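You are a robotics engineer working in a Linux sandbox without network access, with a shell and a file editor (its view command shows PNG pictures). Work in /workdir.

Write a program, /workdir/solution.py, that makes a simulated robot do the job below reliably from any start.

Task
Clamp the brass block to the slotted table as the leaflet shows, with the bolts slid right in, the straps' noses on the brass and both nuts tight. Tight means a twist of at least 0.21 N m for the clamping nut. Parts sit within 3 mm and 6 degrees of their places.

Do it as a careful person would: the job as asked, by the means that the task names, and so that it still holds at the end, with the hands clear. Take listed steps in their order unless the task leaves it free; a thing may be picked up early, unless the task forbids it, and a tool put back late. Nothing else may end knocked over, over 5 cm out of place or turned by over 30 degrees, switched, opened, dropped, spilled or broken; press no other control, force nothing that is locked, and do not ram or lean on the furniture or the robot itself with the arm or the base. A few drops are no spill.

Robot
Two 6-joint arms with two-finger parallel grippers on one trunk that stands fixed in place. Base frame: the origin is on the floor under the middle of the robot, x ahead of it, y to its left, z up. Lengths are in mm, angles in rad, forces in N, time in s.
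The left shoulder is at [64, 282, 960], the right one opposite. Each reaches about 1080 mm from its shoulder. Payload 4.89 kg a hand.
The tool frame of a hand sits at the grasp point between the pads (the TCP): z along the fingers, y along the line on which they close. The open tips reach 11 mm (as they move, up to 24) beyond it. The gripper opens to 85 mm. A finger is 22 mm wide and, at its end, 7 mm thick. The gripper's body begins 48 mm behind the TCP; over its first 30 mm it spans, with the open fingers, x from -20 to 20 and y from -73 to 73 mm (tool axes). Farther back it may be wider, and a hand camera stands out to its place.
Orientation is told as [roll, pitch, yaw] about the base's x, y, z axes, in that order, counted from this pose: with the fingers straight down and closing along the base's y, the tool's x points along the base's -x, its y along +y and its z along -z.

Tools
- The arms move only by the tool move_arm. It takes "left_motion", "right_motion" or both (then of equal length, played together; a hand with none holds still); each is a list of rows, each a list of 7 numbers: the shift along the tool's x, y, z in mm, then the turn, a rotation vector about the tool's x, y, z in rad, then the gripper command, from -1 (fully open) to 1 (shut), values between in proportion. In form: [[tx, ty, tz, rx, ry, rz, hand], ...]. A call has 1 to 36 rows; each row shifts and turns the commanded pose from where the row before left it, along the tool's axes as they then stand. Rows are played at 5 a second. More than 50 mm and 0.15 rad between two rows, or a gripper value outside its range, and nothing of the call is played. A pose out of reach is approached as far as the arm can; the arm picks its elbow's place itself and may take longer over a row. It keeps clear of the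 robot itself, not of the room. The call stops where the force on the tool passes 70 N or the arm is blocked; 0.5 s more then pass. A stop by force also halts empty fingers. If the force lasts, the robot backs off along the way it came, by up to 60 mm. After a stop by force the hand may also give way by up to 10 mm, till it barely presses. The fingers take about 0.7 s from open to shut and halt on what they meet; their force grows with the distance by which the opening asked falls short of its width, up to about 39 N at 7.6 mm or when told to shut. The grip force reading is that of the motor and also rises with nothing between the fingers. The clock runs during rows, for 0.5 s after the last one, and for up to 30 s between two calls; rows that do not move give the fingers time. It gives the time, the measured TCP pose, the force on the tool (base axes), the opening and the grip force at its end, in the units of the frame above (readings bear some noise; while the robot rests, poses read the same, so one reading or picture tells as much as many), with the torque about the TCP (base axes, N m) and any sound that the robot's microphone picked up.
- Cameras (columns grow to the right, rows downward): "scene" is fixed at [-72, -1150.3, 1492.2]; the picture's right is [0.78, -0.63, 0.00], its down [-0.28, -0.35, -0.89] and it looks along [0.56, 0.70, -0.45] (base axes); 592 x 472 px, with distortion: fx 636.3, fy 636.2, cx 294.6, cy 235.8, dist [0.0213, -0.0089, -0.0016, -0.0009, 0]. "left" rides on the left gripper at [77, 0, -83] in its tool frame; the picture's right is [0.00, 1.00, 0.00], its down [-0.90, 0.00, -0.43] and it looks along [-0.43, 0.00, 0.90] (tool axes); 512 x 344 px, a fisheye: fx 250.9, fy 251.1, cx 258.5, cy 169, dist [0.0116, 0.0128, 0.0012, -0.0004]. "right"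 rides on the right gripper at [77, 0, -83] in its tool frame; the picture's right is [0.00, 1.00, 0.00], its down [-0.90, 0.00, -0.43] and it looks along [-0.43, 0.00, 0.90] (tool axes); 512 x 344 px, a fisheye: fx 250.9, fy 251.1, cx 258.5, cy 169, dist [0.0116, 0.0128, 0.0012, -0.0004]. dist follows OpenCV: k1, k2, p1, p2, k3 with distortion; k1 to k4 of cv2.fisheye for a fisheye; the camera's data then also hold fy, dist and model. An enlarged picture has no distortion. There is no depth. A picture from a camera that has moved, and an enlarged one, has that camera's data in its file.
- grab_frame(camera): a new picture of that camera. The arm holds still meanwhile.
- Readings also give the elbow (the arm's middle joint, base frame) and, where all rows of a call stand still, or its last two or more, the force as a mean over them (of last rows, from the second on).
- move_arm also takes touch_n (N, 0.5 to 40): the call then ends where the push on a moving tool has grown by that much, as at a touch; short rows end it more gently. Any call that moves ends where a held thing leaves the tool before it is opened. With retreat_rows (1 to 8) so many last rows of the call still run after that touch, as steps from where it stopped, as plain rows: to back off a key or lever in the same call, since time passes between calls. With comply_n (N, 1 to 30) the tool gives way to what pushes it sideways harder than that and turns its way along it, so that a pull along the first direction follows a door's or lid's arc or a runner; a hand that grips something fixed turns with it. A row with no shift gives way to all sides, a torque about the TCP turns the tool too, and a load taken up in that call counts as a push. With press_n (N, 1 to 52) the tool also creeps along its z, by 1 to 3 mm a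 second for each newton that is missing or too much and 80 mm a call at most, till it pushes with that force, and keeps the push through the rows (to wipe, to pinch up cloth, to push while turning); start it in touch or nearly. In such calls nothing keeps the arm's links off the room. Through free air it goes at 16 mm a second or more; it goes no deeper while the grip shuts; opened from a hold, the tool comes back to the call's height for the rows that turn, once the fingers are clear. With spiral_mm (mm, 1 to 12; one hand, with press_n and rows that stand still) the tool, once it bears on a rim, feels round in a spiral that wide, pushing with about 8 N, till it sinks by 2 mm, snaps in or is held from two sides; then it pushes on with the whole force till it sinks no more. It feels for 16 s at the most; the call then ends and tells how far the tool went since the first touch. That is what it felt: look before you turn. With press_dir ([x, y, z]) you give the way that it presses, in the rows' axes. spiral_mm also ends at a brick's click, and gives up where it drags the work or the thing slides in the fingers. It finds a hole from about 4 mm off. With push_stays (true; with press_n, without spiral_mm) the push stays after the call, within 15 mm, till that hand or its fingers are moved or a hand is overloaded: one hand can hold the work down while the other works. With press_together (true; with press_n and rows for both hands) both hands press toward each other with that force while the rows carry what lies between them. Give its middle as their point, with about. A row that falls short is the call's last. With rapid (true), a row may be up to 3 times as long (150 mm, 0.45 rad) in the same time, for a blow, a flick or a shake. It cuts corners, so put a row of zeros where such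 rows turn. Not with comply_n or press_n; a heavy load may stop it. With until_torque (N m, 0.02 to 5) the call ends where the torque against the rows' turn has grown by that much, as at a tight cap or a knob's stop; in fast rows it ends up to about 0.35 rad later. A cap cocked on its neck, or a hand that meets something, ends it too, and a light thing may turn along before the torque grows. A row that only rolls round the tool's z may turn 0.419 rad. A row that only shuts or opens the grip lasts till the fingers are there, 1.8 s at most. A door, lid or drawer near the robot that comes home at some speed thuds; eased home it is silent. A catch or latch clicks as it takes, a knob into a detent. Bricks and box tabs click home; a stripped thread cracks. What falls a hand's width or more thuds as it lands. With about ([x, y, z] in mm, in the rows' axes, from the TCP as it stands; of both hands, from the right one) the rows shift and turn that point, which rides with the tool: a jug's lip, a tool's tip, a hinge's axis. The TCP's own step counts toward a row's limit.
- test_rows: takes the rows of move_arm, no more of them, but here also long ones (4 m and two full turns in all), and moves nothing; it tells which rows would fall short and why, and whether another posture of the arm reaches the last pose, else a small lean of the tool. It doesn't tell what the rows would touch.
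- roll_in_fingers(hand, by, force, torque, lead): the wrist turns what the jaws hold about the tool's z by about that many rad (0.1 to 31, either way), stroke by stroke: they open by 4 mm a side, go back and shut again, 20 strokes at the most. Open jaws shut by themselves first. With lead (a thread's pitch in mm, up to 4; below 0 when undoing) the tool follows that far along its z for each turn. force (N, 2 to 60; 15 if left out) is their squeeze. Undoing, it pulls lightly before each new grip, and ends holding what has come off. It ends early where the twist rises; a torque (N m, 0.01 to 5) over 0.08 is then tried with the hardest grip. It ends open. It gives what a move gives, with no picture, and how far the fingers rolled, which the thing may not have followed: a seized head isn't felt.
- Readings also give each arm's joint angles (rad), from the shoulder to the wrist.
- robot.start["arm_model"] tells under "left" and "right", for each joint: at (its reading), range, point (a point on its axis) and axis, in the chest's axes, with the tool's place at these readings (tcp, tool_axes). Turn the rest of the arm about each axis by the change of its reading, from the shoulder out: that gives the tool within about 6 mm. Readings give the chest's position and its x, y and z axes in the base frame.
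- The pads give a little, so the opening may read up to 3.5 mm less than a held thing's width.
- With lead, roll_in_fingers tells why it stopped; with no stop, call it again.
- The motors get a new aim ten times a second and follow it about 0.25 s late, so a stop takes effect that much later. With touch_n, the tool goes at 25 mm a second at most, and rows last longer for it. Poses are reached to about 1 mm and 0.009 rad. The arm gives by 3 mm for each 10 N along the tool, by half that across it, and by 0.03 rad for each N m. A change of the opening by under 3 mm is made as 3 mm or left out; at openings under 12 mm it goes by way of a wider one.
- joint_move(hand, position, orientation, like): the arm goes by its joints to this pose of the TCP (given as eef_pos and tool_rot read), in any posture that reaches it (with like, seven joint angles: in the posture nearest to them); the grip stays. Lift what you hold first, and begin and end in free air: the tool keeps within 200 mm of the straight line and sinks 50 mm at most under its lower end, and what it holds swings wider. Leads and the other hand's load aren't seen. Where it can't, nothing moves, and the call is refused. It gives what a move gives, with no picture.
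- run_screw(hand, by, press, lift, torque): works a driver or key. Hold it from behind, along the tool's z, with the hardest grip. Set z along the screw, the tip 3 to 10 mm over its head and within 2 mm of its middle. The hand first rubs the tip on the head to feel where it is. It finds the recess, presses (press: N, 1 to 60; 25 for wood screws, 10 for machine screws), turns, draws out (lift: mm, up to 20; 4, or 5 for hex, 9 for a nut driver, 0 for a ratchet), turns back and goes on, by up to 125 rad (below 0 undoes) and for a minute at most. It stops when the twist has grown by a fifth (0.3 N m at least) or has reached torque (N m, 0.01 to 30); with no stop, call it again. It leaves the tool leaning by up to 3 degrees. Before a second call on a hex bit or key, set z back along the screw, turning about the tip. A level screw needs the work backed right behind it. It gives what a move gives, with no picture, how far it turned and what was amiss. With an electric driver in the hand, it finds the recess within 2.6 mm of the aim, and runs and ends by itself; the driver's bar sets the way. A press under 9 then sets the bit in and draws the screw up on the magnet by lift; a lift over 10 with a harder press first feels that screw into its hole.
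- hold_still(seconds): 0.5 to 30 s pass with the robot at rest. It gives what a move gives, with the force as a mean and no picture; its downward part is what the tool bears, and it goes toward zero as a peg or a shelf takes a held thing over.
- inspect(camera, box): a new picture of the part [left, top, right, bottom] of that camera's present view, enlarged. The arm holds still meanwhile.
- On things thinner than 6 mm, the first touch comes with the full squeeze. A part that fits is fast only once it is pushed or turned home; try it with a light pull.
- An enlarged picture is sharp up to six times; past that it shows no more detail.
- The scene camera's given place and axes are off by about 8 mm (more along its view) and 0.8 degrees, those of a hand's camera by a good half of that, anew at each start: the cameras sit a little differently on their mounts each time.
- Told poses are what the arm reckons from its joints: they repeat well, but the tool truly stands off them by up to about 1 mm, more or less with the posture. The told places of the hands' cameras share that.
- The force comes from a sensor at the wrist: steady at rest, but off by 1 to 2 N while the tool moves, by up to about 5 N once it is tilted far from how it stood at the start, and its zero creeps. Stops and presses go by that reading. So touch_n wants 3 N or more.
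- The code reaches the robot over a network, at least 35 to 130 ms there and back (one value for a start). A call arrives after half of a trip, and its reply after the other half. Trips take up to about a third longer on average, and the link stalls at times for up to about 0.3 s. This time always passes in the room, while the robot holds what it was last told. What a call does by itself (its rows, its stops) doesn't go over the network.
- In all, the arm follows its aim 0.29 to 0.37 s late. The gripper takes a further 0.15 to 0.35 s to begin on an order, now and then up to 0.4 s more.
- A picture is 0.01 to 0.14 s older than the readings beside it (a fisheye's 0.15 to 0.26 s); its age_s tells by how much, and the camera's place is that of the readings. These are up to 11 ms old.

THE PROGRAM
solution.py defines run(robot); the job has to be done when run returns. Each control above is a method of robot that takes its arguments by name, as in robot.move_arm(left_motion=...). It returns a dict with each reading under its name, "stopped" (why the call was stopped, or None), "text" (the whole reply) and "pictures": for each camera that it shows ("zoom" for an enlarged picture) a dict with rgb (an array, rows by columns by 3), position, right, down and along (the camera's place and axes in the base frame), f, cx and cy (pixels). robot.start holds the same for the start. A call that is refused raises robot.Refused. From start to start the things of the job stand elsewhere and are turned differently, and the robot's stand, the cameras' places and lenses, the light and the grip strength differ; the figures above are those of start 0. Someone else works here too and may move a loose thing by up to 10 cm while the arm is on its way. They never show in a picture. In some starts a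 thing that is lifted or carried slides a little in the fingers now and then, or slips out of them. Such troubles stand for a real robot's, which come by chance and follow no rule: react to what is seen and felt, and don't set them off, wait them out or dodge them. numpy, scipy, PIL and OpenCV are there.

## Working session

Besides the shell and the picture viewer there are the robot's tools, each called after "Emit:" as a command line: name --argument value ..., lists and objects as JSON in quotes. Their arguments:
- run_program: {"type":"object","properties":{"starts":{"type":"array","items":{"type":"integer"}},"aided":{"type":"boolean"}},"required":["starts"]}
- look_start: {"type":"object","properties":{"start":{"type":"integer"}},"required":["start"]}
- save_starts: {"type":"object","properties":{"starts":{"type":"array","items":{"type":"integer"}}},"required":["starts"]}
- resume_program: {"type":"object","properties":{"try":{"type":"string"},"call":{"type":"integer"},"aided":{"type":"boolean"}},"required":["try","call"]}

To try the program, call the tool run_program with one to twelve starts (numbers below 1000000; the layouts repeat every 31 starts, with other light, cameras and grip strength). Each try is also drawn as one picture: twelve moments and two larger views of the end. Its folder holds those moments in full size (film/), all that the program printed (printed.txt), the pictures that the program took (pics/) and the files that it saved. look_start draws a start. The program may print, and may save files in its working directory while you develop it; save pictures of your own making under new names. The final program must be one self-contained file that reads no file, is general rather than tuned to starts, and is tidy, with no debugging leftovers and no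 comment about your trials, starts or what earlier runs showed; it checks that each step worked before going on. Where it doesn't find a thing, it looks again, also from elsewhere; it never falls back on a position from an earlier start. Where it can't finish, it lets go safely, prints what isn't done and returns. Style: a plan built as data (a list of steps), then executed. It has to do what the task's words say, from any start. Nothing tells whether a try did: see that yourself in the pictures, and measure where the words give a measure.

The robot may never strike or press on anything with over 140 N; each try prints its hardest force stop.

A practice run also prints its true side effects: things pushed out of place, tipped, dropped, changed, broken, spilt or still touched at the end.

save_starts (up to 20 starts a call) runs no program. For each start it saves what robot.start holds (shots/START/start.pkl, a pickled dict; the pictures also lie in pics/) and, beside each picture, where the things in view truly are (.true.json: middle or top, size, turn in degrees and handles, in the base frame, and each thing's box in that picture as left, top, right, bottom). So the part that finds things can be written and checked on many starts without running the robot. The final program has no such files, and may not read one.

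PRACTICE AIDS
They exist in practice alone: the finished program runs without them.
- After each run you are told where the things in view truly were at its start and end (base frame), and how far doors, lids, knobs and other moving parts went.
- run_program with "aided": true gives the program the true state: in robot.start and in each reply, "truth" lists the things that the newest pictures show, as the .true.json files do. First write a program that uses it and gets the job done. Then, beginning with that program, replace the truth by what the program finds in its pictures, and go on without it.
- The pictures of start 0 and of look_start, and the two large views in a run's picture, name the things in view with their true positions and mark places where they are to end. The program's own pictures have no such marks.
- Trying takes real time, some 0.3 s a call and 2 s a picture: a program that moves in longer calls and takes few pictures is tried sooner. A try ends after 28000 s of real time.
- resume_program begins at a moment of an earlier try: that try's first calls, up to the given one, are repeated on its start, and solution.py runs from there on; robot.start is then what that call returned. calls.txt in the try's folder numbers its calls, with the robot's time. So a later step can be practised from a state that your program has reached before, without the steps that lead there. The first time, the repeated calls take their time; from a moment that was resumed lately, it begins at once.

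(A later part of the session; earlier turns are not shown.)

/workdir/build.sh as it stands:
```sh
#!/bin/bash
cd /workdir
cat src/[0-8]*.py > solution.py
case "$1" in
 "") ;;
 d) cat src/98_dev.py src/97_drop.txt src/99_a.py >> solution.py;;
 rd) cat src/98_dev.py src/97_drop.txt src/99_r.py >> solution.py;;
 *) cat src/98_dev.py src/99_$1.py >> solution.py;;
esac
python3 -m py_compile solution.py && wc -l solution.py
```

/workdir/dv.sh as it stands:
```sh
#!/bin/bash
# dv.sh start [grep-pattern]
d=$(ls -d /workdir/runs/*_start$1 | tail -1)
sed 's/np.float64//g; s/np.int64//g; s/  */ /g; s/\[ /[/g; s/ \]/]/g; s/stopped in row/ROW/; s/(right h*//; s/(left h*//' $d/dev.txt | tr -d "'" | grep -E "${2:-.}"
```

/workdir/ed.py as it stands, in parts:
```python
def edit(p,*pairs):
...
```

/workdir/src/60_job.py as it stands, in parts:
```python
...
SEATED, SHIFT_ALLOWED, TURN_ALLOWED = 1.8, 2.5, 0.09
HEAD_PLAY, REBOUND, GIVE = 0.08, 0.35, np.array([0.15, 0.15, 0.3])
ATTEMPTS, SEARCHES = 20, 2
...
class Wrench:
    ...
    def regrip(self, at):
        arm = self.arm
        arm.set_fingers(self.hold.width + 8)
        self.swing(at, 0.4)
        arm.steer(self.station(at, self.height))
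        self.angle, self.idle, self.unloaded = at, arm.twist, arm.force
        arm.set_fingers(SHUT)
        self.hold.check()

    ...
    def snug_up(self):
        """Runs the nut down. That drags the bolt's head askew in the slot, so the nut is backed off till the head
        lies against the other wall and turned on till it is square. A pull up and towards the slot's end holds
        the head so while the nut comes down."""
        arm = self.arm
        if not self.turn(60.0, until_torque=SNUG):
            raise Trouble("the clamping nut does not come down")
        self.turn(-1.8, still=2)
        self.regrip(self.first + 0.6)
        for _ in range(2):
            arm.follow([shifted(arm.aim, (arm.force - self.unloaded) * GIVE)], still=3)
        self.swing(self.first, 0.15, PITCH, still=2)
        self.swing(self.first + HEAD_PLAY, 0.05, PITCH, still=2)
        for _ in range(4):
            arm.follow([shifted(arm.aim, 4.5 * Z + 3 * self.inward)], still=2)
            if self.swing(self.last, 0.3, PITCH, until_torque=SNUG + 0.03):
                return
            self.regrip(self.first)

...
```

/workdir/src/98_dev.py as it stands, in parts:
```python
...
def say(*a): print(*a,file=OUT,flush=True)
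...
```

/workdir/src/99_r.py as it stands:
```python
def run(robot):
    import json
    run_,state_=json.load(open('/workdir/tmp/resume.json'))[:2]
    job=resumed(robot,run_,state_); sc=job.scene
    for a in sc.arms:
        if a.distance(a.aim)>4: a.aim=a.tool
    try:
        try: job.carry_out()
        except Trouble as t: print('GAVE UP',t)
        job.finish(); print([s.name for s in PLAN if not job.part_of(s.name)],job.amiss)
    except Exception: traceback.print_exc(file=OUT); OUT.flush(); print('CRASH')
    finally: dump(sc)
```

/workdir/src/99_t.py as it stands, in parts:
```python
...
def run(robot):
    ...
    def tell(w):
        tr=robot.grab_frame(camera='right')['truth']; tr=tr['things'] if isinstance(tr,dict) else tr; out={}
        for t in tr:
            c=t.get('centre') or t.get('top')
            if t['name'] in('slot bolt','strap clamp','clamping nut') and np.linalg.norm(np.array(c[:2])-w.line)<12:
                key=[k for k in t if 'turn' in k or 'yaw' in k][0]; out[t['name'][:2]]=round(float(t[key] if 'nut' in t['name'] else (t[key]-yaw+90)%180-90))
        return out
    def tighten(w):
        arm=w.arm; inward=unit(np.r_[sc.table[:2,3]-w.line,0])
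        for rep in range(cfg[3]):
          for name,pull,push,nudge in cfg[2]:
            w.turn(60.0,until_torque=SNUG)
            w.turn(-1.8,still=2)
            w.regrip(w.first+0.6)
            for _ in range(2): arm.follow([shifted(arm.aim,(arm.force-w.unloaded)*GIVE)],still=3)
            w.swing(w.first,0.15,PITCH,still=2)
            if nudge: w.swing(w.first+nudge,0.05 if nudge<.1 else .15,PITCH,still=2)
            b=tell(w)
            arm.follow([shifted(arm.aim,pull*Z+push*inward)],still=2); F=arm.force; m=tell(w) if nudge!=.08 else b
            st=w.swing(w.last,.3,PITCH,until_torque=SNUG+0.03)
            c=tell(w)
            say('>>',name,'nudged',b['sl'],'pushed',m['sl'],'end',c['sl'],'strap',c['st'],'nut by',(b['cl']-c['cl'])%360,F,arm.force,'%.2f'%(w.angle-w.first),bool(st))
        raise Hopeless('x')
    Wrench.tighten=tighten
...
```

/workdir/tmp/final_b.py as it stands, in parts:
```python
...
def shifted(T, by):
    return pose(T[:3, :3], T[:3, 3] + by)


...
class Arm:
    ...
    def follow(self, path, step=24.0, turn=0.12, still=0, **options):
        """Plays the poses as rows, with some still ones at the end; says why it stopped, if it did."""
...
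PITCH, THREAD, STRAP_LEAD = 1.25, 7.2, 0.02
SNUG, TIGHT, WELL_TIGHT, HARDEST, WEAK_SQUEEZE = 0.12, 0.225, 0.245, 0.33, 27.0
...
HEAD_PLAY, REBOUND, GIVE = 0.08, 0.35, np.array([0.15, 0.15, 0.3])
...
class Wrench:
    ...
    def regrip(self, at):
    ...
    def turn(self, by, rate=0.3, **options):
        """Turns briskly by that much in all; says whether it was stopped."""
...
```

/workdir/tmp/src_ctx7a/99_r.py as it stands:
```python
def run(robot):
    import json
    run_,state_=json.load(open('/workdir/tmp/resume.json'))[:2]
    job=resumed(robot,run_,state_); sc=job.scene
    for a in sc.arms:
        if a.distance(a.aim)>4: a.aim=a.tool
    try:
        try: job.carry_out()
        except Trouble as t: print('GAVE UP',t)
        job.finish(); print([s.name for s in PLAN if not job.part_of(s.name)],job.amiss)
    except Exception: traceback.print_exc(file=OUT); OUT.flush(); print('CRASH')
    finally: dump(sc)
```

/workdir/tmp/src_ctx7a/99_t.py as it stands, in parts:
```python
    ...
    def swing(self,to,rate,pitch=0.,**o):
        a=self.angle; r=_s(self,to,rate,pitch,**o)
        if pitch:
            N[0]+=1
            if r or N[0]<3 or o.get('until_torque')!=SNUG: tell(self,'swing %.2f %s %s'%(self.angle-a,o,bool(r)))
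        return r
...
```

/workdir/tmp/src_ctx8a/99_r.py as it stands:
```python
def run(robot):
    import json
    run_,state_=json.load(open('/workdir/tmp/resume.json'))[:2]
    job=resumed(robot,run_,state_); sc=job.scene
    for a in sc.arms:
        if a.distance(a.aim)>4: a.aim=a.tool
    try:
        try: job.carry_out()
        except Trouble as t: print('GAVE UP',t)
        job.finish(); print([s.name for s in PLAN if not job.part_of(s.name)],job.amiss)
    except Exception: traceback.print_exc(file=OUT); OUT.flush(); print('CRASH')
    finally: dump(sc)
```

```bash
cd /workdir; python3 - <<'E'
s=open('src/99_t.py').read()
i=s.index("          for name,pull"); j=s.index("        raise Hopeless")
s=s[:i]+'''          for name,push,nudge in cfg[2]:
            if not rep and name==cfg[2][0][0]: w.turn(60.0,until_torque=SNUG); w.turn(-3,still=2); w.turn(-1,still=2)
            w.regrip(w.first+0.6)
            for _ in range(2): arm.follow([shifted(arm.aim,(arm.force-w.unloaded)*GIVE)],still=3)
            w.swing(w.first,0.15,PITCH,still=2); a=tell(w) if rep<2 else {'sl':None}
            arm.follow([shifted(arm.aim,push*inward)],still=2); F=arm.force-w.unloaded
            w.swing(w.first+nudge,.15,PITCH,still=2); b=tell(w)
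            say('>>',name,'back',a['sl'],'nudged',b['sl'],'push %.1f %.1f'%(-F@inward,-(arm.force-w.unloaded)@inward),F)
'''+s[j:]
open('src/99_t.py','w').write(s)
E
./build.sh t; echo '["056_start100","state616.pkl",[["A",1.0,0.6],["B",1.6,0.6],["C",2.2,0.6],["D",3,0.6]],6]' > tmp/resume.json
```

```text
2303 solution.py
```

Emit:
save_starts --starts '[100]'

```text
shots/100: start.pkl, pics/000_scene.true.json, pics/000_right.true.json, pics/000_left.true.json
```

Emit:
resume_program --try "056_start100" --call 617 --aided true

```text
start 100: the program ran to its end; ended at 1856 s after 500 calls; force stops 0; side effects: fx nut0 is still touched; picture: runs/058_start100/film.png
truly, at the start (base frame, mm): slotted table middle [805.0, -358.0, 797.0], turned -86.0 degrees; nest plate middle [924.0, 146.0, 796.0], turned 89.0 degrees; brass block middle [745.0, 146.0, 795.0], turned 70.0 degrees; slot bolt middle [845.0, -36.0, 818.0], turned -90.0 degrees; heel block middle [905.0, -35.0, 805.0], turned -90.0 degrees; strap clamp middle [810.0, 53.0, 794.0], turned 90.0 degrees; slot bolt middle [845.0, -102.0, 818.0], turned -90.0 degrees; heel block middle [872.0, -169.0, 795.0], turned 12.0 degrees; strap clamp middle [880.0, 44.0, 794.0], turned -90.0 degrees; clamping nut middle [785.0, -36.0, 795.0], turned -90.0 degrees; clamping nut middle [785.0, -102.0, 795.0], turned -90.0 degrees; clamp set board middle [845.0, 26.0, 787.0], turned -90.0 degrees; large screwdriver middle [844.0, 442.0, 792.0], turned -112.0 degrees; t-handle key middle [895.0, 384.0, 784.0], turned -35.0 degrees; small screwdriver middle [839.0, 506.0, 786.0], turned -128.0 degrees; tailstock handwheel middle [826.0, 562.0, 883.0], turned to -0.0 degrees (shut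 0.0, open 360.0)
truly, at the end (base frame, mm): slotted table middle [805.0, -358.0, 797.0], turned -86.0 degrees; nest plate middle [805.0, -358.0, 813.0], turned 94.0 degrees; brass block middle [805.0, -357.0, 824.0], turned -86.0 degrees; slot bolt middle [808.0, -407.0, 824.0], turned -86.0 degrees; heel block middle [810.0, -439.0, 817.0], turned 94.0 degrees; strap clamp middle [808.0, -412.0, 836.0], turned -84.0 degrees; slot bolt middle [801.0, -308.0, 824.0], turned -86.0 degrees; heel block middle [799.0, -276.0, 817.0], turned 94.0 degrees; strap clamp middle [801.0, -303.0, 836.0], turned 94.0 degrees; clamping nut middle [807.0, -406.0, 848.0], turned 88.0 degrees; clamping nut middle [801.0, -308.0, 847.0], turned -141.0 degrees; digital scale tare button middle [1009.0, -430.0, 799.0], slid to -0.0 (shut 0.0, open 2.0); drill chip middle [984.0, -249.0, 782.0], turned -39.0 degrees; steel gear middle [1030.0, -515.0, 789.0], turned -90.0 degrees; drill chip middle [1021.0, -250.0, 782.0], turned 71.0 degrees; digital scale middle [1095.0, -375.0, 789.0], turned -90.0 degrees
truly, parts that move: tailstock handwheel turns from 0 (shut) to 360 (open) degrees: -0 at the start, -0 to -0 on the way, -0 at the end; feed handwheel turns from 0 (shut) to 360 (open) degrees: 0 at the start, 0 to 0 on the way, 0 at the end; cross slide handwheel turns from 0 (shut) to 360 (open) degrees: -0 at the start, -0 to -0 on the way, -0 at the end; digital scale tare button slides from 0 (shut) to 2 (open) mm: -0 at the start, -0 to -0 on the way, -0 at the end; table clamp screw turns from 0 (shut) to 360 (open) degrees: 0 at the start, 0 to 0 on the way, 0 at the end
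```

```bash
cd /workdir; ./dv.sh 100 '(>>|==|!!|Error)' | cut -c1-170 | sort -s -k2,2
```

```text
>> A back 6 nudged -2 push 2.4 0.3 [-0.4 -2.4 -0.2]
>> A back 6 nudged 0 push 2.6 2.5 [0.1 -2.6 0.3]
>> A back None nudged -5 push 0.5 2.7 [-0.2 -0.5 -0.2]
>> A back None nudged -1 push 1.6 3.2 [2.7 -1.4 -0.1]
>> A back None nudged 0 push 2.5 1.6 [0.2 -2.5 0.2]
>> A back None nudged 0 push 3.0 1.4 [1.3 -2.9 -0.1]
>> B back 6 nudged 1 push 2.6 2.0 [0.5 -2.6 -0.4]
>> B back 6 nudged 5 push 2.7 3.2 [0.4 -2.7 0.1]
>> B back None nudged -1 push 2.5 3.6 [-0.1 -2.5 0.2]
>> B back None nudged 0 push 2.9 1.4 [-0.3 -2.9 -0.1]
>> B back None nudged 0 push 3.3 2.5 [1.8 -3.2 0.1]
>> B back None nudged 0 push 3.1 2.2 [-0.3 -3.1 0.1]
>> C back 6 nudged 0 push 2.8 2.7 [0.7 -2.8 -0.2]
>> C back 6 nudged 0 push 3.6 2.2 [-1.5 -3.7 0.]
>> C back None nudged 0 push 5.7 4.2 [-0.7 -5.8 0.4]
>> C back None nudged 0 push 4.7 3.6 [0.1 -4.7 -0.2]
>> C back None nudged 0 push 4.0 3.6 [2.8 -3.8 3.]
>> C back None nudged 0 push 3.6 3.5 [0.6 -3.6 0.6]
>> D back 6 nudged 0 push 5.2 4.6 [0.3 -5.2 0.1]
>> D back 5 nudged 0 push 5.1 4.9 [0.5 -5.1 0.]
>> D back None nudged 0 push 4.9 3.9 [0.9 -4.8 -0.2]
>> D back None nudged 0 push 3.7 4.5 [1.1 -3.6 0.2]
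>> D back None nudged 4 push 5.3 5.3 [1.3 -5.2 -0.1]
>> D back None nudged 0 push 4.8 4.9 [0.8 -4.8 0.2]
== screw the second nut tight call 0 t 1167.0
```

```bash
cd /workdir; python3 - <<'E'
from ed import edit
edit('60_job.py',
(('        """Runs the nut down. That drags','        arm = self.arm\n        if not self.turn(60.0'),
'''        """Runs the nut down. That drags the bolt's head askew in the slot, so the nut is backed off till the head
        lies against the other wall. Turned on under a light push, the head comes to lie square against the slot's
        end, and a pull holds it so while the nut comes down."""
'''),
('''        for _ in range(4):
            arm.follow([shifted(arm.aim, 4.5 * Z + 3 * self.inward)], still=2)
''','''        arm.follow([shifted(arm.aim, 2.3 * self.inward)], still=2)
        self.swing(self.first + 0.6, 0.15, PITCH, still=2)
        for push in (0.7, 3.0, 3.0):
            arm.follow([shifted(arm.aim, 4.5 * Z + push * self.inward)], still=2)
'''),
('HEAD_PLAY, REBOUND, GIVE = 0.08,','HEAD_PLAY, REBOUND, GIVE = 0.06,'))
E
./build.sh a; cat ck.py
```

```text
2281 solution.py
"""ck.py run_prefix: short dev summary"""
import sys,glob,re
for d in sorted(glob.glob('/workdir/runs/'+sys.argv[1]+'*')):
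    t=open(d+'/dev.txt').read()
    low=[m for m in re.findall(r'(measure|sight|pick|examine) v(\d+) ([\d.]+)/',t) if float(m[2])<.5]
    F=[max(abs(float(x)) for x in m.split()) for m in re.findall(r' F \[([^\]]*)\]',t)]
    print(d.split('/')[-1],'borne',re.findall(r'borne ([\d.]+) grip (\d+)',t),'low',[' '.join(m) for m in low],'Fmax',max(F),'spirals',t.count("{'press_n': 8.0, 'spiral"),'presses',t.count("{'press_n'"),re.findall(r'cpu (\d+)',t),'CRASH' if 'Traceback' in t else '')
```

Emit:
run_program --starts '[104,105,106,107,108,109,110,111,112,113,114,115]'

```text
start 104: the simulator could not run this start; take another

start 105: the simulator could not run this start; take another

start 106: the simulator could not run this start; take another

start 107: the simulator could not run this start; take another

start 108: the simulator could not run this start; take another

start 109: the simulator could not run this start; take another

start 110: the simulator could not run this start; take another

start 111: the simulator could not run this start; take another

start 112: the simulator could not run this start; take another

start 113: the simulator could not run this start; take another

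start 114: the simulator could not run this start; take another

start 115: the simulator could not run this start; take another
```

```bash
cd /workdir && ./build.sh && wc -l solution.py && diff solution.py tmp/final_b.py
```

```text
2163 solution.py
2163 solution.py
1634c1634
< HEAD_PLAY, REBOUND, GIVE = 0.06, 0.35, np.array([0.15, 0.15, 0.3])
---
> HEAD_PLAY, REBOUND, GIVE = 0.08, 0.35, np.array([0.15, 0.15, 0.3])
1738,1739c1738,1739
<         lies against the other wall. Turned on under a light push, the head comes to lie square against the slot's
<         end, and a pull holds it so while the nut comes down."""
---
>         lies against the other wall and turned on till it is square. A pull up and towards the slot's end holds
>         the head so while the nut comes down."""
1749,1752c1749,1750
<         arm.follow([shifted(arm.aim, 2.3 * self.inward)], still=2)
<         self.swing(self.first + 0.6, 0.15, PITCH, still=2)
<         for push in (0.7, 3.0, 3.0):
<             arm.follow([shifted(arm.aim, 4.5 * Z + push * self.inward)], still=2)
---
>         for _ in range(4):
>             arm.follow([shifted(arm.aim, 4.5 * Z + 3 * self.inward)], still=2)
```

Emit:
run_program --starts '[116]'

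```text
start 116: the program ran to its end; ended at 1646 s after 879 calls; force stops 0; side effects: none; picture: runs/060_start116/film.png
truly, at the start (base frame, mm): slotted table middle [829.0, -196.0, 797.0], turned -105.0 degrees; nest plate middle [893.0, 261.0, 796.0], turned -94.0 degrees; brass block middle [808.0, 315.0, 796.0], turned 17.0 degrees; slot bolt middle [834.0, 85.0, 818.0], turned -94.0 degrees; heel block middle [870.0, 94.0, 804.0], turned 77.0 degrees; strap clamp middle [804.0, 175.0, 794.0], turned 86.0 degrees; slot bolt middle [829.0, 19.0, 818.0], turned -94.0 degrees; heel block middle [948.0, 19.0, 790.0], turned 30.0 degrees; strap clamp middle [873.0, 162.0, 794.0], turned -94.0 degrees; clamping nut middle [747.0, 100.0, 795.0], turned -127.0 degrees; clamping nut middle [748.0, 17.0, 795.0], turned 117.0 degrees; clamp set board middle [837.0, 147.0, 787.0], turned -94.0 degrees; large screwdriver middle [844.0, 592.0, 792.0], turned -112.0 degrees
truly, at the end (base frame, mm): slotted table middle [829.0, -196.0, 797.0], turned -105.0 degrees; nest plate middle [829.0, -196.0, 813.0], turned -105.0 degrees; brass block middle [829.0, -196.0, 824.0], turned 75.0 degrees; slot bolt middle [816.0, -245.0, 824.0], turned -106.0 degrees; heel block middle [808.0, -275.0, 817.0], turned 75.0 degrees; strap clamp middle [815.0, -249.0, 836.0], turned -105.0 degrees; slot bolt middle [842.0, -148.0, 824.0], turned -106.0 degrees; heel block middle [850.0, -118.0, 817.0], turned -105.0 degrees; strap clamp middle [843.0, -143.0, 836.0], turned 74.0 degrees; clamping nut middle [816.0, -245.0, 847.0], turned 20.0 degrees; clamping nut middle [842.0, -148.0, 847.0], turned -21.0 degrees; leaflet middle [850.0, -575.0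, 913.0], turned -90.0 degrees
truly, parts that move: drill lever turns from 0 (shut) to 72 (open) degrees: -0 at the start, -0 to -0 on the way, -0 at the end; digital scale tare button slides from 0 (shut) to 2 (open) mm: -0 at the start, -0 to -0 on the way, -0 at the end; drill switch turns from 0 (shut) to 24 (open) degrees: 0 at the start, 0 to 0 on the way, 0 at the end; table clamp screw turns from 0 (shut) to 360 (open) degrees: 0 at the start, 0 to 0 on the way, 0 at the end
The clamping nut bears a twist of 0.25 N m.
The clamping nut bears a twist of 0.36 N m.
The brass block is clamped.
```

```bash
cd /workdir && wc -l solution.py && cp solution.py tmp/final_c.py && diff solution.py tmp/final_b.py | head -30; cat runs/060_start116/printed.txt | tail -20; ls runs | tail -5
```

```text
2163 solution.py
1634c1634
< HEAD_PLAY, REBOUND, GIVE = 0.06, 0.35, np.array([0.15, 0.15, 0.3])
---
> HEAD_PLAY, REBOUND, GIVE = 0.08, 0.35, np.array([0.15, 0.15, 0.3])
1738,1739c1738,1739
<         lies against the other wall. Turned on under a light push, the head comes to lie square against the slot's
<         end, and a pull holds it so while the nut comes down."""
---
>         lies against the other wall and turned on till it is square. A pull up and towards the slot's end holds
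>         the head so while the nut comes down."""
1749,1752c1749,1750
<         arm.follow([shifted(arm.aim, 2.3 * self.inward)], still=2)
<         self.swing(self.first + 0.6, 0.15, PITCH, still=2)
<         for push in (0.7, 3.0, 3.0):
<             arm.follow([shifted(arm.aim, 4.5 * Z + push * self.inward)], still=2)
---
>         for _ in range(4):
>             arm.follow([shifted(arm.aim, 4.5 * Z + 3 * self.inward)], still=2)
The clamping nut bears a twist of 0.25 N m.
The clamping nut bears a twist of 0.36 N m.
The brass block is clamped.
059_start112
059_start113
059_start114
059_start115
060_start116
```

View /workdir/runs/060_start116/film.png

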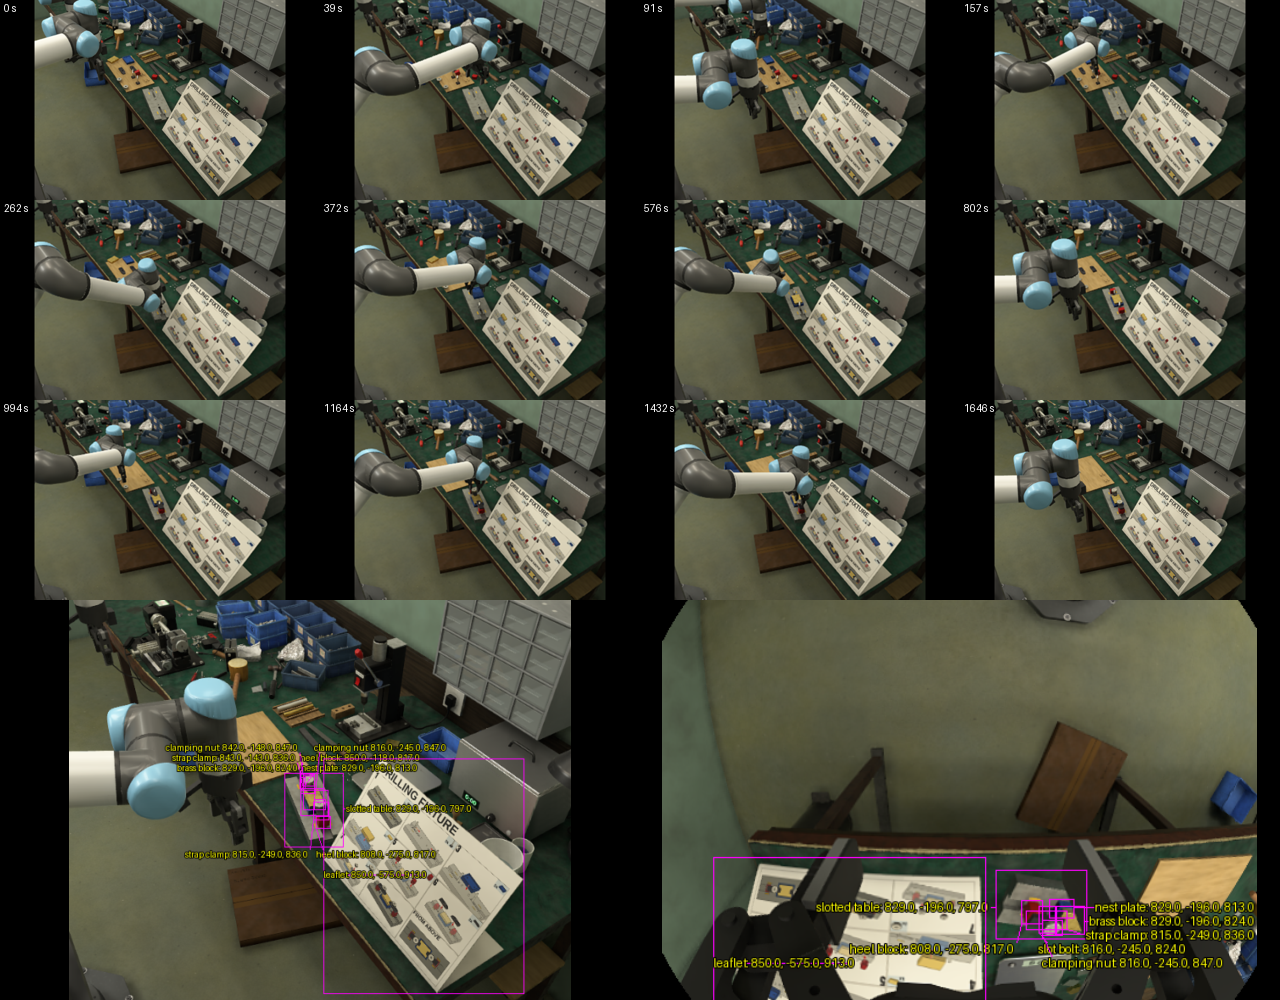

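Emit:
run_program --starts '[117,118,119,120,121,122]'

```text
start 117: the program ran to its end; ended at 1528 s after 822 calls; force stops 0; side effects: none; picture: runs/061_start117/film.png
truly, at the start (base frame, mm): slotted table middle [797.0, -215.0, 797.0], turned 96.0 degrees; nest plate middle [840.0, 316.0, 795.0], turned 33.0 degrees; brass block middle [710.0, 271.0, 796.0], turned -89.0 degrees; slot bolt middle [792.0, 73.0, 818.0], turned -90.0 degrees; heel block middle [906.0, 66.0, 795.0], turned -95.0 degrees; strap clamp middle [757.0, 161.0, 794.0], turned 90.0 degrees; slot bolt middle [792.0, 7.0, 818.0], turned -90.0 degrees; heel block middle [882.0, -51.0, 795.0], turned 6.0 degrees; strap clamp middle [827.0, 152.0, 794.0], turned -90.0 degrees; clamping nut middle [742.0, 93.0, 795.0], turned 136.0 degrees; clamping nut middle [693.0, -6.0, 792.0], turned -1.0 degrees; digital scale tare button middle [959.0, -280.0, 799.0], slid to -0.0 (shut 0.0, open 2.0); leaflet middle [800.0, -575.0, 913.0], turned -90.0 degrees; steel gear middle [980.0, -365.0, 789.0], turned -90.0 degrees; clamp set board middle [792.0, 135.0, 787.0], turned -90.0 degrees; job card middle [955.0, -485.0, 781.0], turned -96.0 degrees
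truly, at the end (base frame, mm): slotted table middle [797.0, -215.0, 797.0], turned 96.0 degrees; nest plate middle [797.0, -215.0, 813.0], turned -84.0 degrees; brass block middle [797.0, -216.0, 824.0], turned 96.0 degrees; slot bolt middle [792.0, -165.0, 824.0], turned -85.0 degrees; heel block middle [788.0, -135.0, 817.0], turned -84.0 degrees; strap clamp middle [791.0, -161.0, 836.0], turned 98.0 degrees; slot bolt middle [803.0, -265.0, 824.0], turned -84.0 degrees; heel block middle [806.0, -297.0, 817.0], turned -83.0 degrees; strap clamp middle [804.0, -270.0, 836.0], turned -84.0 degrees; clamping nut middle [792.0, -165.0, 847.0], turned -17.0 degrees; clamping nut middle [803.0, -265.0, 847.0], turned -132.0 degrees; leaflet middle [800.0, -575.0, 913.0], turned -90.0 degrees; large screwdriver middle [794.0, 592.0, 792.0], turned -112.0 degrees
truly, parts that move: digital scale tare button slides from 0 (shut) to 2 (open) mm: -0 at the start, -0 to -0 on the way, -0 at the end; drill lever turns from 0 (shut) to 72 (open) degrees: -0 at the start, -0 to -0 on the way, -0 at the end; drill switch turns from 0 (shut) to 24 (open) degrees: 0 at the start, 0 to 0 on the way, 0 at the end; table clamp screw turns from 0 (shut) to 360 (open) degrees: 0 at the start, 0 to 0 on the way, 0 at the end
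The clamping nut bears a twist of 0.31 N m.
The clamping nut bears a twist of 0.25 N m.
The brass block is clamped.

start 118: the program ran to its end; ended at 1656 s after 919 calls; force stops 0; side effects: none; picture: runs/061_start118/film.png
truly, at the start (base frame, mm): slotted table middle [881.0, -265.0, 797.0], turned -87.0 degrees; nest plate middle [916.0, 188.0, 796.0], turned 161.0 degrees; brass block middle [740.0, 205.0, 794.0], turned 9.0 degrees; slot bolt middle [842.0, 23.0, 818.0], turned -90.0 degrees; heel block middle [968.0, 49.0, 790.0], turned -4.0 degrees; strap clamp middle [807.0, 111.0, 794.0], turned 90.0 degrees; slot bolt middle [842.0, -43.0, 818.0], turned -90.0 degrees; heel block middle [931.0, -66.0, 803.0], turned 5.0 degrees; strap clamp middle [877.0, 102.0, 794.0], turned -90.0 degrees; clamping nut middle [757.0, 31.0, 795.0], turned -30.0 degrees; clamping nut middle [753.0, -81.0, 795.0], turned 1.0 degrees; leaflet middle [850.0, -625.0, 913.0], turned -90.0 degrees
truly, at the end (base frame, mm): slotted table middle [881.0, -265.0, 797.0], turned -87.0 degrees; nest plate middle [881.0, -265.0, 813.0], turned 93.0 degrees; brass block middle [881.0, -265.0, 824.0], turned -87.0 degrees; slot bolt middle [883.0, -315.0, 824.0], turned 91.0 degrees; heel block middle [885.0, -347.0, 817.0], turned 92.0 degrees; strap clamp middle [884.0, -319.0, 836.0], turned -88.0 degrees; slot bolt middle [879.0, -214.0, 824.0], turned -90.0 degrees; heel block middle [877.0, -182.0, 817.0], turned -87.0 degrees; strap clamp middle [878.0, -210.0, 836.0], turned 93.0 degrees; clamping nut middle [883.0, -315.0, 847.0], turned 172.0 degrees; clamping nut middle [879.0, -214.0, 847.0], turned -156.0 degrees; large screwdriver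 middle [844.0, 542.0, 792.0], turned -112.0 degrees
truly, parts that move: drill lever turns from 0 (shut) to 72 (open) degrees: -0 at the start, -0 to -0 on the way, -0 at the end; digital scale tare button slides from 0 (shut) to 2 (open) mm: -0 at the start, -0 to -0 on the way, -0 at the end; tailstock handwheel turns from 0 (shut) to 360 (open) degrees: -0 at the start, -0 to -0 on the way, -0 at the end; drill switch turns from 0 (shut) to 24 (open) degrees: 0 at the start, 0 to 0 on the way, 0 at the end; table clamp screw turns from 0 (shut) to 360 (open) degrees: 0 at the start, 0 to 0 on the way, 0 at the end
Trying again to stand the second heel block at its marks: the heel block has slid too far in the fingers.
The clamping nut bears a twist of 0.26 N m.
The clamping nut bears a twist of 0.28 N m.
The brass block is clamped.

start 119: the program ran to its end; ended at 1574 s after 845 calls; force stops 0; side effects: none; picture: runs/061_start119/film.png
truly, at the start (base frame, mm): slotted table middle [749.0, -208.0, 797.0], turned -94.0 degrees; nest plate middle [806.0, 258.0, 796.0], turned 93.0 degrees; brass block middle [664.0, 295.0, 796.0], turned 140.0 degrees; slot bolt middle [742.0, 79.0, 818.0], turned -89.0 degrees; heel block middle [802.0, 80.0, 805.0], turned -89.0 degrees; strap clamp middle [705.0, 167.0, 794.0], turned 91.0 degrees; slot bolt middle [743.0, 13.0, 818.0], turned -89.0 degrees; heel block middle [862.0, 17.0, 790.0], turned -176.0 degrees; strap clamp middle [775.0, 159.0, 794.0], turned -89.0 degrees; clamping nut middle [661.0, 97.0, 795.0], turned 137.0 degrees; clamping nut middle [674.0, -21.0, 795.0], turned 9.0 degrees; large screwdriver middle [744.0, 592.0, 792.0], turned -112.0 degrees; t-handle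 key middle [795.0, 534.0, 784.0], turned -35.0 degrees; clamp set board middle [741.0, 141.0, 787.0], turned -89.0 degrees; wooden mallet middle [840.0, 496.0, 811.0], turned -90.0 degrees; sheet offcut middle [896.0, 455.0, 781.0], turned -90.0 degrees
truly, at the end (base frame, mm): slotted table middle [749.0, -208.0, 797.0], turned -94.0 degrees; nest plate middle [749.0, -208.0, 813.0], turned 86.0 degrees; brass block middle [750.0, -207.0, 824.0], turned 86.0 degrees; slot bolt middle [745.0, -258.0, 824.0], turned -96.0 degrees; heel block middle [743.0, -289.0, 817.0], turned 86.0 degrees; strap clamp middle [746.0, -262.0, 836.0], turned -94.0 degrees; slot bolt middle [752.0, -158.0, 824.0], turned -95.0 degrees; heel block middle [754.0, -127.0, 817.0], turned 86.0 degrees; strap clamp middle [752.0, -153.0, 836.0], turned 88.0 degrees; clamping nut middle [745.0, -258.0, 847.0], turned -34.0 degrees; clamping nut middle [752.0, -158.0, 847.0], turned -139.0 degrees; leaflet middle [750.0, -575.0, 913.0], turned -90.0 degrees; large screwdriver middle [744.0, 592.0, 792.0], turned -112.0 degrees; tailstock handwheel middle [726.0, 712.0, 883.0], turned to -0.0 degrees (shut 0.0, open 360.0); small screwdriver middle [739.0, 656.0, 786.0], turned -128.0 degrees; t-handle key middle [795.0, 534.0, 784.0], turned -35.0 degrees
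truly, parts that move: tailstock handwheel turns from 0 (shut) to 360 (open) degrees: -0 at the start, -0 to -0 on the way, -0 at the end; feed handwheel turns from 0 (shut) to 360 (open) degrees: 0 at the start, 0 to 0 on the way, 0 at the end; drill lever turns from 0 (shut) to 72 (open) degrees: -0 at the start, -0 to -0 on the way, -0 at the end; drill switch turns from 0 (shut) to 24 (open) degrees: 0 at the start, 0 to 0 on the way, 0 at the end; digital scale tare button slides from 0 (shut) to 2 (open) mm: -0 at the start, -0 to -0 on the way, -0 at the end; table clamp screw turns from 0 (shut) to 360 (open) degrees: 0 at the start, 0 to 0 on the way, 0 at the end
Trying again to stand the first heel block at its marks: the heel block is no longer where it was.
Trying again to stand the first heel block at its marks: the heel block is not where it was.
The clamping nut bears a twist of 0.32 N m.
The clamping nut bears a twist of 0.30 N m.
The brass block is clamped.

start 120: the program ran to its end; ended at 1483 s after 832 calls; force stops 0; side effects: none; picture: runs/061_start120/film.png
truly, at the start (base frame, mm): slotted table middle [709.0, -295.0, 797.0], turned -106.0 degrees; nest plate middle [807.0, 143.0, 796.0], turned -157.0 degrees; brass block middle [659.0, 189.0, 796.0], turned 154.0 degrees; slot bolt middle [742.0, -27.0, 818.0], turned -90.0 degrees; heel block middle [861.0, 1.0, 790.0], turned -145.0 degrees; strap clamp middle [707.0, 61.0, 794.0], turned 90.0 degrees; slot bolt middle [742.0, -93.0, 818.0], turned -90.0 degrees; heel block middle [849.0, -138.0, 794.0], turned 179.0 degrees; strap clamp middle [777.0, 52.0, 794.0], turned -90.0 degrees; clamping nut middle [672.0, -10.0, 795.0], turned 46.0 degrees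; clamping nut middle [682.0, -93.0, 795.0], turned -90.0 degrees; leaflet middle [734.0, -670.0, 913.0], turned -88.0 degrees; digital scale tare button middle [909.0, -380.0, 799.0], slid to -0.0 (shut 0.0, open 2.0); clamp set board middle [742.0, 35.0, 787.0], turned -90.0 degrees; steel gear middle [930.0, -465.0, 789.0], turned -90.0 degrees
truly, at the end (base frame, mm): slotted table middle [709.0, -295.0, 797.0], turned -106.0 degrees; nest plate middle [709.0, -295.0, 813.0], turned -106.0 degrees; brass block middle [710.0, -295.0, 824.0], turned -106.0 degrees; slot bolt middle [695.0, -343.0, 824.0], turned -107.0 degrees; heel block middle [687.0, -374.0, 817.0], turned -106.0 degrees; strap clamp middle [695.0, -348.0, 836.0], turned -105.0 degrees; slot bolt middle [723.0, -247.0, 824.0], turned -107.0 degrees; heel block middle [732.0, -217.0, 817.0], turned -106.0 degrees; strap clamp middle [723.0, -242.0, 836.0], turned 76.0 degrees; clamping nut middle [695.0, -343.0, 847.0], turned -112.0 degrees; clamping nut middle [723.0, -247.0, 847.0], turned 131.0 degrees; tailstock handwheel middle [726.0, 612.0, 883.0], turned to -0.0 degrees (shut 0.0, open 360.0); large screwdriver middle [744.0, 492.0, 792.0], turned -112.0 degrees; feed handwheel middle [662.0, 629.0, 815.0], turned to 0.0 degrees (shut 0.0, open 360.0); small screwdriver middle [739.0, 556.0, 786.0], turned -128.0 degrees; leaflet middle [734.0, -670.0, 913.0], turned -88.0 degrees
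truly, parts that move: digital scale tare button slides from 0 (shut) to 2 (open) mm: -0 at the start, -0 to -0 on the way, -0 at the end; tailstock handwheel turns from 0 (shut) to 360 (open) degrees: -0 at the start, -0 to -0 on the way, -0 at the end; feed handwheel turns from 0 (shut) to 360 (open) degrees: 0 at the start, 0 to 0 on the way, 0 at the end; drill lever turns from 0 (shut) to 72 (open) degrees: -0 at the start, -0 to -0 on the way, -0 at the end; drill switch turns from 0 (shut) to 24 (open) degrees: 0 at the start, 0 to 0 on the way, 0 at the end; drill quill slides from 0 (shut) to 36 (open) mm: -0 at the start, -0 to -0 on the way, -0 at the end; table clamp screw turns from 0 (shut) to 360 (open) degrees: 0 at the start, 0 to 0 on the way, 0 at the end
Trying again to screw the first nut tight: the right arm was stopped on its way (stopped in row 5 (right hand): the held thing left the tool; the commanded pose is now the measured one).
The clamping nut bears a twist of 0.26 N m.
The clamping nut bears a twist of 0.30 N m.
The brass block is clamped.

start 121: the program ran to its end; ended at 1744 s after 953 calls; force stops 0; side effects: none; picture: runs/061_start121/film.png
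truly, at the start (base frame, mm): slotted table middle [833.0, -196.0, 797.0], turned -88.0 degrees; nest plate middle [939.0, 295.0, 795.0], turned -97.0 degrees; brass block middle [826.0, 320.0, 793.0], turned 126.0 degrees; slot bolt middle [842.0, 73.0, 818.0], turned -90.0 degrees; heel block middle [902.0, 73.0, 805.0], turned -90.0 degrees; strap clamp middle [807.0, 161.0, 794.0], turned 90.0 degrees; slot bolt middle [846.0, 22.0, 818.0], turned -103.0 degrees; heel block middle [863.0, -50.0, 790.0], turned -89.0 degrees; strap clamp middle [877.0, 152.0, 794.0], turned -90.0 degrees; clamping nut middle [742.0, 87.0, 791.0], turned 71.0 degrees; clamping nut middle [812.0, -28.0, 795.0], turned 39.0 degrees; clamp set board middle [842.0, 135.0, 787.0], turned -90.0 degrees
truly, at the end (base frame, mm): slotted table middle [833.0, -196.0, 797.0], turned -88.0 degrees; nest plate middle [832.0, -196.0, 813.0], turned -88.0 degrees; brass block middle [833.0, -195.0, 824.0], turned 93.0 degrees; slot bolt middle [831.0, -146.0, 824.0], turned -89.0 degrees; heel block middle [830.0, -114.0, 817.0], turned -88.0 degrees; strap clamp middle [830.0, -141.0, 836.0], turned 92.0 degrees; slot bolt middle [834.0, -246.0, 824.0], turned 91.0 degrees; heel block middle [835.0, -277.0, 817.0], turned -88.0 degrees; strap clamp middle [835.0, -250.0, 836.0], turned -88.0 degrees; clamping nut middle [831.0, -146.0, 847.0], turned -85.0 degrees; clamping nut middle [834.0, -246.0, 847.0], turned -111.0 degrees; leaflet middle [843.0, -556.0, 913.0], turned -90.0 degrees
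truly, parts that move: drill lever turns from 0 (shut) to 72 (open) degrees: -0 at the start, -0 to -0 on the way, -0 at the end; digital scale tare button slides from 0 (shut) to 2 (open) mm: -0 at the start, -0 to -0 on the way, -0 at the end; table clamp screw turns from 0 (shut) to 360 (open) degrees: 0 at the start, 0 to 0 on the way, 0 at the end
The clamping nut bears a twist of 0.37 N m.
The clamping nut bears a twist of 0.26 N m.
The brass block is clamped.

start 122: the program ran to its end; ended at 1635 s after 867 calls; force stops 0; side effects: none; picture: runs/061_start122/film.png
truly, at the start (base frame, mm): slotted table middle [885.0, -263.0, 797.0], turned -89.0 degrees; nest plate middle [917.0, 217.0, 796.0], turned -76.0 degrees; brass block middle [763.0, 241.0, 796.0], turned 179.0 degrees; slot bolt middle [838.0, 44.0, 818.0], turned 91.0 degrees; heel block middle [950.0, 43.0, 795.0], turned 108.0 degrees; strap clamp middle [803.0, 122.0, 794.0], turned 92.0 degrees; slot bolt middle [844.0, -31.0, 818.0], turned -88.0 degrees; heel block middle [947.0, -26.0, 795.0], turned -90.0 degrees; strap clamp middle [873.0, 115.0, 794.0], turned -88.0 degrees; clamping nut middle [742.0, 30.0, 792.0], turned 133.0 degrees; clamping nut middle [760.0, -82.0, 793.0], turned 133.0 degrees; clamp set board middle [839.0, 97.0, 787.0], turned -88.0 degrees
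truly, at the end (base frame, mm): slotted table middle [885.0, -263.0, 797.0], turned -89.0 degrees; nest plate middle [885.0, -264.0, 813.0], turned 91.0 degrees; brass block middle [884.0, -264.0, 824.0], turned 91.0 degrees; slot bolt middle [886.0, -314.0, 824.0], turned -90.0 degrees; heel block middle [886.0, -345.0, 817.0], turned -89.0 degrees; strap clamp middle [886.0, -318.0, 836.0], turned -89.0 degrees; slot bolt middle [884.0, -213.0, 824.0], turned -90.0 degrees; heel block middle [883.0, -182.0, 817.0], turned 91.0 degrees; strap clamp middle [883.0, -209.0, 836.0], turned 92.0 degrees; clamping nut middle [886.0, -314.0, 847.0], turned 11.0 degrees; clamping nut middle [884.0, -213.0, 847.0], turned -73.0 degrees; large screwdriver middle [844.0, 543.0, 792.0], turned -112.0 degrees
truly, parts that move: drill lever turns from 0 (shut) to 72 (open) degrees: -0 at the start, -0 to -0 on the way, -0 at the end; digital scale tare button slides from 0 (shut) to 2 (open) mm: -0 at the start, -0 to -0 on the way, -0 at the end; tailstock handwheel turns from 0 (shut) to 360 (open) degrees: -0 at the start, -0 to -0 on the way, -0 at the end; drill switch turns from 0 (shut) to 24 (open) degrees: 0 at the start, 0 to 0 on the way, 0 at the end; table clamp screw turns from 0 (shut) to 360 (open) degrees: 0 at the start, 0 to 0 on the way, 0 at the end
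The clamping nut bears a twist of 0.25 N m.
The clamping nut bears a twist of 0.32 N m.
The brass block is clamped.
```

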